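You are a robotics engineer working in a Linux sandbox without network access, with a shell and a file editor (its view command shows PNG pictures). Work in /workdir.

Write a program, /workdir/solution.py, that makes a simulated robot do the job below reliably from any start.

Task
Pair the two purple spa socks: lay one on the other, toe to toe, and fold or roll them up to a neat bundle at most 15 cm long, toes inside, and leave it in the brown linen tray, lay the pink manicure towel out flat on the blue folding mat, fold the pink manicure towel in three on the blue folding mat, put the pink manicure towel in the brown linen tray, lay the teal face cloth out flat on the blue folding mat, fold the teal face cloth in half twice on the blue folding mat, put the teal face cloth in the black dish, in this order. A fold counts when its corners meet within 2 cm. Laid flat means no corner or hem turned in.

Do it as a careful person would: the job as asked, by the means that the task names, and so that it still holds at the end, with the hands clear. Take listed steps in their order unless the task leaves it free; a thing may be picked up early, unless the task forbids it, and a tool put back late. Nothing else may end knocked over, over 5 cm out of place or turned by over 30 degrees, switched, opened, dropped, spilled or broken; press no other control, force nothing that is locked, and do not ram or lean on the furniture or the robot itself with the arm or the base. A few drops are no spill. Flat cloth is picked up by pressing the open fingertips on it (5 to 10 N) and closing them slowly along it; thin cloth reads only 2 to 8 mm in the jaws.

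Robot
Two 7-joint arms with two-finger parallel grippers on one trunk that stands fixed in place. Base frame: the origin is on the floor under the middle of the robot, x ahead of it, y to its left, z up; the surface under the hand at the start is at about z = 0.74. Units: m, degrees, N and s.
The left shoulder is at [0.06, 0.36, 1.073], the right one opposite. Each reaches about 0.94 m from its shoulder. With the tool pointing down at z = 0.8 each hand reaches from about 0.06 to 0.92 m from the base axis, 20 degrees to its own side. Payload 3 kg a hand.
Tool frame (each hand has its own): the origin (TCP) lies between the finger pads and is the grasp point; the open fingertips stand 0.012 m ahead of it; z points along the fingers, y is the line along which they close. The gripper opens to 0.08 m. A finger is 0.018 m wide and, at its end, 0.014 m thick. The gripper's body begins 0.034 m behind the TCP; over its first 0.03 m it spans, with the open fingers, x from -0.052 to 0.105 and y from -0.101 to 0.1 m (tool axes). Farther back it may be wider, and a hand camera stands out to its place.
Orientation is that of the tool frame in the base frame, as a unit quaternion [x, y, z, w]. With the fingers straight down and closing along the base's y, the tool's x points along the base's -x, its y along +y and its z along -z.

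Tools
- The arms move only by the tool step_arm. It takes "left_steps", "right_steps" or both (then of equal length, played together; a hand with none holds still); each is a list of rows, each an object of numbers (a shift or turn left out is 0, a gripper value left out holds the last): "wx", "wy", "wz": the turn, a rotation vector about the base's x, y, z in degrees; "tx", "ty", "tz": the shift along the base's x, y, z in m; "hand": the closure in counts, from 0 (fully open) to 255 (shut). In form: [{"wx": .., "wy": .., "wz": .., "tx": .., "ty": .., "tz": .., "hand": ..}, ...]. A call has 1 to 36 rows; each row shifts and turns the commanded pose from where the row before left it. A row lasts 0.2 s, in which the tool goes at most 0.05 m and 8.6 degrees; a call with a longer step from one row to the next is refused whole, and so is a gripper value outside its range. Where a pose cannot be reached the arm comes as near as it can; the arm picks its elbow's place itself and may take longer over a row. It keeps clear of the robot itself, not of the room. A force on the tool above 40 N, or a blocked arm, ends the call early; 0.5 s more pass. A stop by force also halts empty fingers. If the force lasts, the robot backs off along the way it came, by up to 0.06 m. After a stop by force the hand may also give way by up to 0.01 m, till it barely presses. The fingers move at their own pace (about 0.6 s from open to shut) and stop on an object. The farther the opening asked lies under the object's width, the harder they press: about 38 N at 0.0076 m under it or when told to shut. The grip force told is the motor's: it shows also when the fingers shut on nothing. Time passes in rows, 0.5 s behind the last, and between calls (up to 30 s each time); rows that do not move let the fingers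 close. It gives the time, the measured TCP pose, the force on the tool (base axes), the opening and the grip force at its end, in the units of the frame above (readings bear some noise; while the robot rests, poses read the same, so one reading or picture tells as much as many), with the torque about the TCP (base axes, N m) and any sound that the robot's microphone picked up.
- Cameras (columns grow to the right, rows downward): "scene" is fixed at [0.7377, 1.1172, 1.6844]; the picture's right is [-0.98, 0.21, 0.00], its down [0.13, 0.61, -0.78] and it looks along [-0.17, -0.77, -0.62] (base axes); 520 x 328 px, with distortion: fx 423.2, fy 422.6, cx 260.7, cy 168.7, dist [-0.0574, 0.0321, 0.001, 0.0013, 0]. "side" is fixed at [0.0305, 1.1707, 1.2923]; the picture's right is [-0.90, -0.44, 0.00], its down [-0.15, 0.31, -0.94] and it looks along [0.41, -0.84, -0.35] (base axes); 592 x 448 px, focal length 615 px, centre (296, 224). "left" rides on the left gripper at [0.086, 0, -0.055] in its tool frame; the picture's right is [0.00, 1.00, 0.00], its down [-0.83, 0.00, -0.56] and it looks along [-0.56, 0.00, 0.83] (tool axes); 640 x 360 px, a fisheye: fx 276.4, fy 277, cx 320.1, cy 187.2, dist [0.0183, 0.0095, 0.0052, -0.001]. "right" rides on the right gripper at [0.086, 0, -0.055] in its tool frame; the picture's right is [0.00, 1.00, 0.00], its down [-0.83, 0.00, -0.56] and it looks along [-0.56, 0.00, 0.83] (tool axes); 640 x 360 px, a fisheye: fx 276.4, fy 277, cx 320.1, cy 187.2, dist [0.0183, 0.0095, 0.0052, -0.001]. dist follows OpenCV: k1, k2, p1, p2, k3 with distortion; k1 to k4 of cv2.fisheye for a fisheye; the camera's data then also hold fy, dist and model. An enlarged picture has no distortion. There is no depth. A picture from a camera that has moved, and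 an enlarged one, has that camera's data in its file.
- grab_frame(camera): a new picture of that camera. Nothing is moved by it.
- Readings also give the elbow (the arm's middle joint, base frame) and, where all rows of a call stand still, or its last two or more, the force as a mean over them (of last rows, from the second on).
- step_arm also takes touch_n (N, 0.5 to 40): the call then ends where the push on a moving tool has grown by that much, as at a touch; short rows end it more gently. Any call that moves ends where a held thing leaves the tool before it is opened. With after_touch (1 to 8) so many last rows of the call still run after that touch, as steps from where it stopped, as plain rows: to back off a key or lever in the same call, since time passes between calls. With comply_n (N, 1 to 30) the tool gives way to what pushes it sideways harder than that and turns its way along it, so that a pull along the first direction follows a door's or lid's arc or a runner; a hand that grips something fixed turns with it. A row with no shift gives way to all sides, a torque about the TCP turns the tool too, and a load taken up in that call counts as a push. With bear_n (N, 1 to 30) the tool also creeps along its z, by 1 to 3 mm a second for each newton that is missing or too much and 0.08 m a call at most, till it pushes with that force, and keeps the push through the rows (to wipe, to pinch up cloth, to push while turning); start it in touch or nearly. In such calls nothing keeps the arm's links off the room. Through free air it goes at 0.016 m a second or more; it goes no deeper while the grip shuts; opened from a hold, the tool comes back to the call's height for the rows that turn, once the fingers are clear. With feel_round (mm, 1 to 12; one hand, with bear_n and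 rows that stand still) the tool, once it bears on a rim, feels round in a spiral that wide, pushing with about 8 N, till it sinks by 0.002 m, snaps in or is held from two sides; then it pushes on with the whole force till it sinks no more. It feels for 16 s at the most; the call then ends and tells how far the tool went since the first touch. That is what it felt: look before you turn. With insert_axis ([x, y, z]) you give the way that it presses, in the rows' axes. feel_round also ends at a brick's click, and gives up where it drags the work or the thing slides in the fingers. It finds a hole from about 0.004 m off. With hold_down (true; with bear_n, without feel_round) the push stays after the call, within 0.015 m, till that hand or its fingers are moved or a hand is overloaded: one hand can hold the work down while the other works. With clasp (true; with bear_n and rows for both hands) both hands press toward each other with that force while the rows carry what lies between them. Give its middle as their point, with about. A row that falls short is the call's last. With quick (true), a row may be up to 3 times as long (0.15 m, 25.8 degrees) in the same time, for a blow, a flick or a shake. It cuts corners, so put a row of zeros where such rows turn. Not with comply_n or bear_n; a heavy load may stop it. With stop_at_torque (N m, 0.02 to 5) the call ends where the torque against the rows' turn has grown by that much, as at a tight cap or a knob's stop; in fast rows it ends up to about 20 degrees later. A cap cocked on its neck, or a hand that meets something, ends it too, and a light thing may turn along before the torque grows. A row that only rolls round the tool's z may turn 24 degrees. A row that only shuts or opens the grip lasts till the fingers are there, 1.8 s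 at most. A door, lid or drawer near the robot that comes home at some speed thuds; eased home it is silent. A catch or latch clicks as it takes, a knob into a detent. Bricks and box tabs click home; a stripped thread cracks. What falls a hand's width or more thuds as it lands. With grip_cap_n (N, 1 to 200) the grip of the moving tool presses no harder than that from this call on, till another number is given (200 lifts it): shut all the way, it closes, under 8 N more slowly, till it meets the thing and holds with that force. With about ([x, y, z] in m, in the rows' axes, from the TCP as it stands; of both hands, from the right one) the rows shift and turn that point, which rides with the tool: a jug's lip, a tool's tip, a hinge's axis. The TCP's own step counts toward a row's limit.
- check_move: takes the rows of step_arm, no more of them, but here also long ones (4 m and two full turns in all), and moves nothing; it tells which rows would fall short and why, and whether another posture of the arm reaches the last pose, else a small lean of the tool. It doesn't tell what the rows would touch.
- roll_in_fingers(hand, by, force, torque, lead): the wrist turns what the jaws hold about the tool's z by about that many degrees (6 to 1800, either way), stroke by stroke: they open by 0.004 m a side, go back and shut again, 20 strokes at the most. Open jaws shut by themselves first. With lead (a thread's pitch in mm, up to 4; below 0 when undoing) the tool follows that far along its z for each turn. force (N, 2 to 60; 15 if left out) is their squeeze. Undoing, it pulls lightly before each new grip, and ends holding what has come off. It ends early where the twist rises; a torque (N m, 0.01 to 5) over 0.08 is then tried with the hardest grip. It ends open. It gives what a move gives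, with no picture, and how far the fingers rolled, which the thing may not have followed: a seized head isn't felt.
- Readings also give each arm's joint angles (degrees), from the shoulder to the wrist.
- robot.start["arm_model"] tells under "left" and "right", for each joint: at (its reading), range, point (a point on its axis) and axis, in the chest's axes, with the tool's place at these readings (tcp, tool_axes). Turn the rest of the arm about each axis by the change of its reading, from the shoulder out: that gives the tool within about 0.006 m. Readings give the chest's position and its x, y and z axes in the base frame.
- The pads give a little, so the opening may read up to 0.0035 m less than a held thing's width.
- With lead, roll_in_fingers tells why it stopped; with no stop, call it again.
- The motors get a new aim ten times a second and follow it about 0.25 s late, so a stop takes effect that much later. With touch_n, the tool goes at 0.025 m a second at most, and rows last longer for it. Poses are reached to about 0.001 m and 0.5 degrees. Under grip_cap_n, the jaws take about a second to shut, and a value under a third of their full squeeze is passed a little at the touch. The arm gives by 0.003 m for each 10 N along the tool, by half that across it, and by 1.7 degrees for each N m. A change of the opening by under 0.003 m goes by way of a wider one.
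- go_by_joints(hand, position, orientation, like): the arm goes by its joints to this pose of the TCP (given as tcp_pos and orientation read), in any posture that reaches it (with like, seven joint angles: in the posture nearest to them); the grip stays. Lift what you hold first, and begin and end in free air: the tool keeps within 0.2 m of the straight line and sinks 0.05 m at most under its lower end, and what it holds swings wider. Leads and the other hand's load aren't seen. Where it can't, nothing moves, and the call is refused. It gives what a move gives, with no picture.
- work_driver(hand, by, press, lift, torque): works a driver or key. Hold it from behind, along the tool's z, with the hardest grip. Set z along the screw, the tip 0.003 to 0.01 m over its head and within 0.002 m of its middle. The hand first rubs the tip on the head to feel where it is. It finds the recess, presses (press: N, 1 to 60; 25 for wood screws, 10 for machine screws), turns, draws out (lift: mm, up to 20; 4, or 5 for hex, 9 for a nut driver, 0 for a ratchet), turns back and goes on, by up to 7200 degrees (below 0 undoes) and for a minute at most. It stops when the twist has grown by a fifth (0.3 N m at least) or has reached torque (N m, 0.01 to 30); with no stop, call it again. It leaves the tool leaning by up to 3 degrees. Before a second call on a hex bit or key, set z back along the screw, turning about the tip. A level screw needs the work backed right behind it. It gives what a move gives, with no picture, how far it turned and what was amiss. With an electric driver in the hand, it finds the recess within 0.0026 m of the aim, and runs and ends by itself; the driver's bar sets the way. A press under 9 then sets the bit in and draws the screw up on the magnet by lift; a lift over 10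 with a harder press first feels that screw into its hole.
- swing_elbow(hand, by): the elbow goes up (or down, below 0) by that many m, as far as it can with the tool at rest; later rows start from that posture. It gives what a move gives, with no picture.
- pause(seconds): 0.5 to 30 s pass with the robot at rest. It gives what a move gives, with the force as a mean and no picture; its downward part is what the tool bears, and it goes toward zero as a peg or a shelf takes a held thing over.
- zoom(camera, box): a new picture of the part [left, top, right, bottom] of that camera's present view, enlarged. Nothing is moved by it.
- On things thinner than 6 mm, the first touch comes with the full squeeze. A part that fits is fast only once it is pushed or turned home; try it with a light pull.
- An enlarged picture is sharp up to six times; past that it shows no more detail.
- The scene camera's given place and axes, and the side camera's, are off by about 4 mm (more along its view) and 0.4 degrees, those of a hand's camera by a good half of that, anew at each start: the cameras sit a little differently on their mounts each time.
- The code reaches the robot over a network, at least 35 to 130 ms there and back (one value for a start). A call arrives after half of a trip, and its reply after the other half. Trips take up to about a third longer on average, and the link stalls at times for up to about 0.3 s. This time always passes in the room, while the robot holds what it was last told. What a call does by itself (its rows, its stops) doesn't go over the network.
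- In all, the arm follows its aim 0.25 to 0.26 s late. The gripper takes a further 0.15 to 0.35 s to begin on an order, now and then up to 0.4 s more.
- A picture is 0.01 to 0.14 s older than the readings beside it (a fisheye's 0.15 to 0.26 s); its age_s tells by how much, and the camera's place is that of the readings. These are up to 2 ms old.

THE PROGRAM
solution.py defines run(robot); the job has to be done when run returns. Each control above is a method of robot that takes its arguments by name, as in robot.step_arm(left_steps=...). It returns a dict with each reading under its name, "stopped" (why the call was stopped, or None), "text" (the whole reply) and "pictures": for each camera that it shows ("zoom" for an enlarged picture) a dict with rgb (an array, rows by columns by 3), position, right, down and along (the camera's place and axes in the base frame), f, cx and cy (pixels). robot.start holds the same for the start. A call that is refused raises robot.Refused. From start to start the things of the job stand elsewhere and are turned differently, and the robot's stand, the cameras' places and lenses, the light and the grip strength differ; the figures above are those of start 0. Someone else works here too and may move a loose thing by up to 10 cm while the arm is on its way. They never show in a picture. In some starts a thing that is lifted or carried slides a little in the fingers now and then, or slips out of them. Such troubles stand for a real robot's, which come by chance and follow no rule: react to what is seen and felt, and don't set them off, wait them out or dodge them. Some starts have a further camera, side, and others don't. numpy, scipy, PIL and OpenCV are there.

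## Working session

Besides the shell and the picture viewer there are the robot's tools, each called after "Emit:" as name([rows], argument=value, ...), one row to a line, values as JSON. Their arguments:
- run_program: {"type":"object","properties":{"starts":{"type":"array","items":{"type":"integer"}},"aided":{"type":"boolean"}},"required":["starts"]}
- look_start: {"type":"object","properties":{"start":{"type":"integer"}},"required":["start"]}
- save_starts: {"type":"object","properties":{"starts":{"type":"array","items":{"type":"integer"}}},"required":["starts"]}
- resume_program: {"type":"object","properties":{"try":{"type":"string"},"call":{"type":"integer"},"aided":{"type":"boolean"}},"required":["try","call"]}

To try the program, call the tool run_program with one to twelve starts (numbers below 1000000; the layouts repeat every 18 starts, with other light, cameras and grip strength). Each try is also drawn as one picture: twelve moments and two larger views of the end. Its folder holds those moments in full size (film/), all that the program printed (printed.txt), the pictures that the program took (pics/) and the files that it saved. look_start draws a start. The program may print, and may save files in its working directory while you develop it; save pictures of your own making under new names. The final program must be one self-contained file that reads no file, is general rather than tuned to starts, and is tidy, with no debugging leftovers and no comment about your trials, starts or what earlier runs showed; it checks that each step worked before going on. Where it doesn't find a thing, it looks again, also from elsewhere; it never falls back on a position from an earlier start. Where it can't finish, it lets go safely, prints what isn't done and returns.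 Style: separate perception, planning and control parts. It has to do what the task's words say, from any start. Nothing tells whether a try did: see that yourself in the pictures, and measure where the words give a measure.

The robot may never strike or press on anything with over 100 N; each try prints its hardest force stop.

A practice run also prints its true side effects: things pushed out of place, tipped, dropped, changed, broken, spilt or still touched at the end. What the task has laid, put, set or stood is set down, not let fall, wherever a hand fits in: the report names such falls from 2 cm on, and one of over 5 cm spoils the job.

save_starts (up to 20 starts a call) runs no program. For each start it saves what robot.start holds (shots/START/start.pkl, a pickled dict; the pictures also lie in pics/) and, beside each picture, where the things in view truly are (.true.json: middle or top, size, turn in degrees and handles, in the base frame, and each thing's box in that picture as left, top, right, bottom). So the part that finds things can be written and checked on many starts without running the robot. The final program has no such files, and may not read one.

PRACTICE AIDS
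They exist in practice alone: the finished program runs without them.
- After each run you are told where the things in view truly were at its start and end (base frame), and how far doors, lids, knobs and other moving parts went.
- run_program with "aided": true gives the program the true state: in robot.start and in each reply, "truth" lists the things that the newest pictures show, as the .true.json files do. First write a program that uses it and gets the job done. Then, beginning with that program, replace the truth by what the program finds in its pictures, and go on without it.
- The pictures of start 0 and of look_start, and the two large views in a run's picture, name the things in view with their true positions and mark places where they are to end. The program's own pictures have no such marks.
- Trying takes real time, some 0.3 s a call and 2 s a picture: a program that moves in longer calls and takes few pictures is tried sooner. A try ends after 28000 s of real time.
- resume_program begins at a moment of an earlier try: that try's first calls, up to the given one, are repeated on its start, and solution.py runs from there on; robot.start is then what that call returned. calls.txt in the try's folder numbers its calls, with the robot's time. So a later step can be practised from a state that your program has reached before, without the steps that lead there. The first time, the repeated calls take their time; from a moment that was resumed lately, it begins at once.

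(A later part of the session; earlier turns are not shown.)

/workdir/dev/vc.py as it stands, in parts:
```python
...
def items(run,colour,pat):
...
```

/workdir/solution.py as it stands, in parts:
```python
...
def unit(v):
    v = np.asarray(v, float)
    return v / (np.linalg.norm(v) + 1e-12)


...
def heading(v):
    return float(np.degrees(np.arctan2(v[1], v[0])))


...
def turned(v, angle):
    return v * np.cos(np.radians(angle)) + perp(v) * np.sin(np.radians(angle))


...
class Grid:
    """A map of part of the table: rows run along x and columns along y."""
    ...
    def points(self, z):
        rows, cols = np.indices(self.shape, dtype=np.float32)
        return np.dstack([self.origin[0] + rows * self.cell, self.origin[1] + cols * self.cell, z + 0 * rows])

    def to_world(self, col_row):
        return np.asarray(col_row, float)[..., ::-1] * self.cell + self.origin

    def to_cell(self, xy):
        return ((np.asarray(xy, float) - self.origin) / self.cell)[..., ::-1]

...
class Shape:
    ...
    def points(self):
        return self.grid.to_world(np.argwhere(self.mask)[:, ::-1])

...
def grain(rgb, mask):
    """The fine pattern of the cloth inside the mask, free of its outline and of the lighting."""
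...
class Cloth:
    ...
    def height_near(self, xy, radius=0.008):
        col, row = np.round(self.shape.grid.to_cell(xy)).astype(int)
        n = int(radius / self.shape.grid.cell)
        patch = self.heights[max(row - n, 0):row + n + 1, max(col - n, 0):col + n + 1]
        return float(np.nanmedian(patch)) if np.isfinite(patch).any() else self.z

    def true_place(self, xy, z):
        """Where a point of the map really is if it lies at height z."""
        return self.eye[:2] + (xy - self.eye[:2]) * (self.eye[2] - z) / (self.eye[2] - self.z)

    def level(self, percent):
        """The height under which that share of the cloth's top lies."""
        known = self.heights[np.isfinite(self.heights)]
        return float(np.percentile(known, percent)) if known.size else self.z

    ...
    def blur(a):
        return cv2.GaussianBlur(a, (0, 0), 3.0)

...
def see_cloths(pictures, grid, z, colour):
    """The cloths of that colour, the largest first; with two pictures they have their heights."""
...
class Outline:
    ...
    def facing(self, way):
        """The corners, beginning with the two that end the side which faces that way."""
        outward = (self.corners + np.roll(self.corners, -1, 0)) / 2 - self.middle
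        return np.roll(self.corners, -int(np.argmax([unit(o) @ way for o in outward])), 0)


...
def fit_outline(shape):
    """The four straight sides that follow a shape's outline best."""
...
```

```bash
cd /workdir/dev && cat > t11.py <<'E'
import sys,glob,pickle,re,numpy as np,cv2
sys.path.insert(0,'/workdir'); import solution as S
from solution import *
from vc import items,crisp
np.set_printoptions(precision=3,suppress=True,linewidth=200)
def load(f,colour):
    p,m,h,z=pickle.load(open(f,'rb')); return S.see_cloths(p,S.Grid(m,np.array(h),0.001),z,colour)[0]
def follow(flat,cloth,corner,inward,mirror,guess,reach=0.06):
    """Where a corner of the flat cloth lies now, told by the pattern beside it."""
    grid=cloth.shape.grid; pattern=grain(cloth.rgb,cloth.shape.mask); old=grain(flat.rgb,flat.shape.mask)
    spot=corner+inward*0.036; n=21
    offsets=np.moveaxis(np.indices((2*n+1,)*2),0,-1)*grid.cell-n*grid.cell
    top=cloth.height_near(guess+mirror@(spot-corner),0.02); scale=(cloth.eye[2]-cloth.z)/(cloth.eye[2]-top)
    near=np.linalg.norm(grid.points(0)[n:-n,n:-n,:2]-guess-mirror@(spot-corner),axis=2)<reach
    best=(0,None)
    for angle in range(-15,16,3):
        M=scale*np.c_[turned(mirror[:,0],angle),turned(mirror[:,1],angle)]
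        cells=flat.shape.grid.to_cell(spot+offsets@np.linalg.inv(M).T).astype(np.float32)
        patch=cv2.remap(old,cells[...,0],cells[...,1],cv2.INTER_LINEAR)
        fits=cv2.matchTemplate(pattern,patch,cv2.TM_CCOEFF_NORMED)*near*(cv2.blur(cloth.shape.mask.astype(np.float32),(2*n,2*n))[n:-n,n:-n]>0.8)
        _,score,_,cell=cv2.minMaxLoc(fits)
        if score>best[0]: place=grid.to_world(np.add(cell,n)); best=(score,place+M@(corner-spot),angle,cloth.height_near(place,0.015))
    return cloth.true_place(best[1],best[3]),best[0],best[2],best[1]
def refl(way): return np.eye(2)-2*np.outer(way,way)
if __name__=='__main__':
  for s in (1,3,5,7,9,13,15,17):
    run='/workdir/runs/014_start%d'%s; it=items(run,'teal','.'); sk=re.findall(r'FLAT (\S+)',open(run+'/log.txt').read()); j=0
    for k in range(1,len(it)-1):
        if 'fold' in it[k][1] and 'fold' in it[k+1][1] and 'fold' not in it[k-1][1]:
            f,h,q=(load(it[i][0],'teal') for i in (k-1,k,k+1)); o=fit_outline(f.shape); a,b,c,d=o.facing(Y)  # a far,+y ; b near,+y ; c near,-y ; d far,-y
            ey=unit(a+b-c-d); ex=unit(a+d-b-c); B=np.array([-ex,-ey]); mm=lambda v:(B@v*1000).round().astype(int)
            c2=follow(f,h,b,unit(d-b),refl(ey),c); c3=follow(f,h,a,unit(c-a),refl(ey),d); c4=follow(f,q,d,unit(b-d),refl(ex),c)
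            oq=fit_outline(q.shape); pts=q.shape.outline; tip=pts[np.argmax(pts@(-ex*0.8-0.6*ey))]; tip=q.true_place(tip,q.level(30)-0.004)
            oh=fit_outline(h.shape)
            print(s,it[k][1],'skew',sk[j],'c2-c1',mm(c2[0]-c),'%.2f'%c2[1],'c3-c4',mm(c3[0]-d),'%.2f'%c3[1],'|| c4-c1',mm(c4[0]-c),'%.2f'%c4[1],c4[2],'tip',mm(tip-c),'top %.3f'%q.level(30),'yaw %.0f'%heading(ex)); j+=1
E
python3 t11.py
```

```text
1 10fold skew -4.0 c2-c1 [  9 -12] 0.69 c3-c4 [16 14] 0.85 || c4-c1 [ 18 -17] 0.87 -3 tip [24 -9] top 0.766 yaw -3
1 19fold skew 0.0 c2-c1 [-5  9] 0.78 c3-c4 [-3  1] 0.82 || c4-c1 [-7  6] 0.88 0 tip [13 11] top 0.764 yaw 3
3 7fold skew 0.0 c2-c1 [ 1 -5] 0.36 c3-c4 [ 3 -4] 0.75 || c4-c1 [-6  0] 0.89 0 tip [12 -7] top 0.765 yaw -4
3 18fold skew -2.5 c2-c1 [0 0] 0.59 c3-c4 [ 3 10] 0.83 || c4-c1 [ 25 -19] 0.79 -12 tip [25 -8] top 0.766 yaw -0
5 5fold skew -2.5 c2-c1 [  6 -27] 0.78 c3-c4 [9 7] 0.82 || c4-c1 [-15  -7] 0.85 0 tip [ 7 -3] top 0.762 yaw -3
5 13fold skew -4.0 c2-c1 [12 -7] 0.79 c3-c4 [27 39] 0.62 || c4-c1 [  9 -37] 0.50 -15 tip [ 18 -10] top 0.765 yaw -2
7 15fold skew -4.0 c2-c1 [ 14 -55] 0.30 c3-c4 [  6 -31] 0.33 || c4-c1 [-40 -39] 0.37 15 tip [-3 -8] top 0.765 yaw 0
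9 5fold skew 0.0 c2-c1 [ 2 -4] 0.79 c3-c4 [ 1 -2] 0.84 || c4-c1 [18 -8] 0.75 -6 tip [ 25 -14] top 0.767 yaw -3
9 15fold skew -2.5 c2-c1 [ 5 -6] 0.60 c3-c4 [8 2] 0.87 || c4-c1 [-3 -2] 0.79 3 tip [19 -2] top 0.766 yaw -0
13 7fold skew -2.5 c2-c1 [-2  5] 0.74 c3-c4 [10 -3] 0.55 || c4-c1 [25 18] 0.88 6 tip [32 11] top 0.764 yaw 3
15 7fold skew -4.0 c2-c1 [ 6 -7] 0.73 c3-c4 [12 10] 0.68 || c4-c1 [  3 -11] 0.81 -3 tip [15 -7] top 0.765 yaw 1
17 4fold skew 0.0 c2-c1 [-3 -1] 0.66 c3-c4 [-2 -4] 0.77 || c4-c1 [-3 -4] 0.86 -3 tip [17 -4] top 0.764 yaw -3
17 12fold skew -2.5 c2-c1 [ 7 -5] 0.84 c3-c4 [15  8] 0.69 || c4-c1 [ -1 -11] 0.73 -3 tip [18 -7] top 0.765 yaw -3
```

```bash
cd /workdir/runs; for s in 1 3 5 7 9 13 15 17; do grep -v "TRUE\|elbow\| now " 014_start$s/log.txt | grep -A9 FLAT | grep "pinch\|fold \[\|lag\|stopp" | sed "s/|[0-9]*s\]/]/; s/^/$s /" | cut -c1-130; done; awk '$1>218 && $1<228' 014_start13/trace.txt | sed 's/ l \[.* r / r /'; awk '$1>112 && $1<120' 014_start17/trace.txt | sed 's/ l \[.* r / r /'
```

```text
1 [255] pinch {'left': (0.7601, 0.0088, 30.2, 8.2), 'right': (0.7601, 0.007, 6.4, 11.1)}
1 [269] fold [ 0.009  -0.002   0.0046  0.0075] stray 0.0085 top 0.7538 0.7616
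1 [281] pinch {'right': (0.7605, 0.0083, 29.9, 8.4)}
1 [291] fold [-0.0015  0.0019  0.0094  0.0147] stray 0.0052 top 0.7690 0.7793
1 [305] pinch {'right': (0.7696, 0.0115, 30.1, 7.4)}
1 [447] pinch {'left': (0.7603, 0.0056, 15.5, 6.1), 'right': (0.7603, 0.0075, 22.3, 5.7)}
1 [462] fold [0.0091 0.0022 0.0031 0.0046] stray 0.0037 top 0.7532 0.7632
1 [471] pinch {'right': (0.7612, 0.0084, 27.5, 6.5)}
1 [482] fold [0.0009 0.0043 0.0075 0.0218] stray 0.0049 top 0.7665 0.7768
1 [492] pinch {'right': (0.7669, 0.0069, 20.5, 8.0)}
3 [173] pinch {'left': (0.7597, 0.0048, 31.3, 13.4), 'right': (0.762, 0.0049, 31.2, 8.4)}
3 [187] fold [ 0.0052 -0.0018 -0.0019  0.0045] stray 0.0053 top 0.7553 0.7652
3 [198] pinch {'right': (0.7615, 0.0085, 31.1, 8.2)}
3 [210] fold [0.0012 0.0019 0.0059 0.0186] stray 0.0038 top 0.7667 0.7775
3 [222] pinch {'right': (0.7701, 0.0133, 30.3, 7.2)}
3 [454] pinch {'left': (0.7596, 0.0107, 27.9, 8.8), 'right': (0.7597, 0.0069, 16.9, 13.2)}
3 [470] fold [0.0092 0.0031 0.0054 0.0053] stray 0.0030 top 0.7553 0.7630
3 [481] pinch {'right': (0.7615, 0.0113, 25.0, 14.2)}
3 [493] fold [-0.0026  0.0055  0.0039  0.0147] stray 0.0054 top 0.7686 0.7778
3 [505] pinch {'right': (0.7671, 0.0126, 28.7, 6.2)}
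5 [101] pinch {'left': (0.7598, 0.0068, 20.4, 7.4), 'right': (0.7605, 0.0047, 20.8, 5.8)}
5 [117] fold [ 0.011   0.0011 -0.0002  0.0023] stray 0.0059 top 0.7535 0.7640
5 [128] pinch {'right': (0.7613, 0.0086, 19.5, 6.6)}
5 [138] fold [-0.0009 -0.0007  0.008   0.0209] stray 0.0079 top 0.7649 0.7799
5 [152] pinch {'right': (0.7688, 0.0099, 29.8, 6.5)}
5 [286] pinch {'left': (0.7603, 0.0046, 26.7, 6.4), 'right': (0.7603, 0.0081, 29.4, 6.2)}
5 [304] fold [ 0.0104 -0.0016  0.007   0.0127] stray 0.0142 top 0.7532 0.7599
5 [313] pinch {'right': (0.7613, 0.0091, 30.0, 12.3)}
5 [324] fold [-0.0107 -0.0046  0.0152  0.0106] stray 0.0056 top 0.7679 0.7765
5 [334] pinch {'right': (0.7669, 0.0148, 26.6, 8.4)}
7 [446] pinch {'left': (0.7609, 0.0045, 36.0, 11.8), 'right': (0.762, 0.0051, 22.2, 8.2)}
7 [463] fold [ 0.015   0.0079 -0.0017 -0.0067] stray 0.0087 top 0.7590 0.7732
7 [472] pinch {'right': (0.7645, 0.0073, 31.4, 6.3)}
7 [482] fold [ 0.0478  0.0169 -0.0141  0.0551] stray 0.0183 top 0.7727 0.7940
9 [104] pinch {'left': (0.7597, 0.0126, 22.8, 7.4), 'right': (0.7603, 0.0115, 25.2, 6.4)}
9 [120] fold [0.008  0.0033 0.002  0.0028] stray 0.0026 top 0.7548 0.7640
9 [130] pinch {'right': (0.7609, 0.0095, 16.2, 9.8)}
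9 [141] fold [ 0.0017  0.0049 -0.0002  0.0206] stray 0.0066 top 0.7693 0.7780
9 [301] pinch {'left': (0.7609, 0.0043, 24.9, 5.9), 'right': (0.7602, 0.0065, 3.3, 5.8)}
9 [315] fold [0.0085 0.0018 0.0039 0.0058] stray 0.0041 top 0.7558 0.7673
9 [323] pinch {'right': (0.7641, 0.0076, 23.7, 12.2)}
9 [334] fold [0.0021 0.0004 0.0011 0.0224] stray 0.0046 top 0.7691 0.7804
9 [347] pinch {'right': (0.7693, 0.0102, 21.3, 8.7)}
13 [191] pinch {'left': (0.7601, 0.0047, 29.3, 8.7), 'right': (0.7613, 0.006, 21.4, 6.7)}
13 [207] fold [ 0.011   0.0021  0.004  -0.0019] stray 0.0031 top 0.7582 0.8133
13 [217] pinch {'right': (0.7609, 0.0109, 29.6, 7.3)}
13 [232] fold [0.0085 0.016  0.0047 0.0193] stray 0.0065 top 0.7649 0.7743
13 [511] pinch {'left': (0.7598, 0.007, 9.3, 7.3), 'right': (0.7601, 0.0055, 29.1, 7.9)}
13 [527] fold [0.0061 0.0028 0.0026 0.0061] stray 0.0044 top 0.7544 0.7636
13 [537] pinch {'right': (0.7613, 0.0128, 28.4, 5.1)}
15 [168] pinch {'left': (0.7605, 0.0082, 6.2, 10.4), 'right': (0.7613, 0.006, 17.5, 12.1)}
15 [185] fold [ 0.0078 -0.      0.0055  0.0048] stray 0.0047 top 0.7577 0.7657
15 [197] pinch {'right': (0.7607, 0.0084, 8.9, 6.3)}
15 [208] fold [-0.0049  0.0032  0.0067  0.017 ] stray 0.0035 top 0.7667 0.7828
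15 [219] pinch {'right': (0.7697, 0.0157, 24.5, 8.2)}
15 [541] pinch {'left': (0.7621, 0.0053, 17.3, 13.2), 'right': (0.7602, 0.0093, 23.9, 13.2)}
17 [86] pinch {'left': (0.7602, 0.0047, 33.8, 7.4), 'right': (0.7599, 0.0076, 11.8, 11.5)}
17 [105] fold [ 0.0113  0.0014  0.0014 -0.0038] stray 0.0036 top 0.7540 0.7643
17 [113] pinch {'right': (0.7604, 0.008, 29.4, 5.3)}
17 [124] fold [ 0.007  -0.0034 -0.0002  0.0244] stray 0.0047 top 0.7667 0.7831
17 [136] pinch {'right': (0.7697, 0.0135, 32.5, 7.4)}
17 [265] pinch {'left': (0.7602, 0.0051, 33.6, 7.9), 'right': (0.7598, 0.0118, 32.6, 8.9)}
17 [285] fold [0.0112 0.0041 0.003  0.0035] stray 0.0030 top 0.7529 0.7614
17 [295] pinch {'right': (0.7616, 0.008, 32.3, 6.5)}
17 [307] fold [ 0.0005  0.0045 -0.0008  0.0186] stray 0.0034 top 0.7672 0.7785
17 [317] pinch {'right': (0.767, 0.0116, 34.0, 6.6)}
219.6 r [0.38, -0.07, 0.84, 95.27, 0.09, 0.24] lean 0.00 [46, 9, -4, 150, 2, 21, -55]
220.8 r [0.37, -0.07, 0.84, 95.27, 0.09, 0.24] lean 0.01 [46, 7, -3, 152, 2, 21, -54]
222.5 r [0.32, -0.08, 0.91, 95.27, 0.09, 0.24] lean 0.00 [48, -11, -1, 159, 0, 32, -48]
225.7 r [0.42, -0.46, 1.08, 29.91, -0.03, -0.11] lean 0.07 [9, -34, -22, 148, -14, 65, -34]
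227.6 r [0.42, -0.46, 1.08, 29.91, -0.03, -0.11] lean 0.08 [9, -34, -22, 148, -14, 65, -34]
113.0 r [0.51, -0.08, 0.76, 86.18, 0.32, 2.69] lean 0.02 [25, 32, 6, 127, -4, 23, -52]
115.3 r [0.35, -0.07, 0.78, 86.35, -0.1, 0.56] lean 0.02 [36, 17, 8, 152, -9, 12, -35]
116.5 r [0.34, -0.07, 0.78, 86.27, -0.41, 0.07] lean 0.01 [38, 16, 7, 154, -10, 11, -32]
118.3 r [0.28, -0.06, 0.85, 86.27, -0.41, 0.23] lean 0.00 [39, -2, 14, 161, 1, 21, -34]
```

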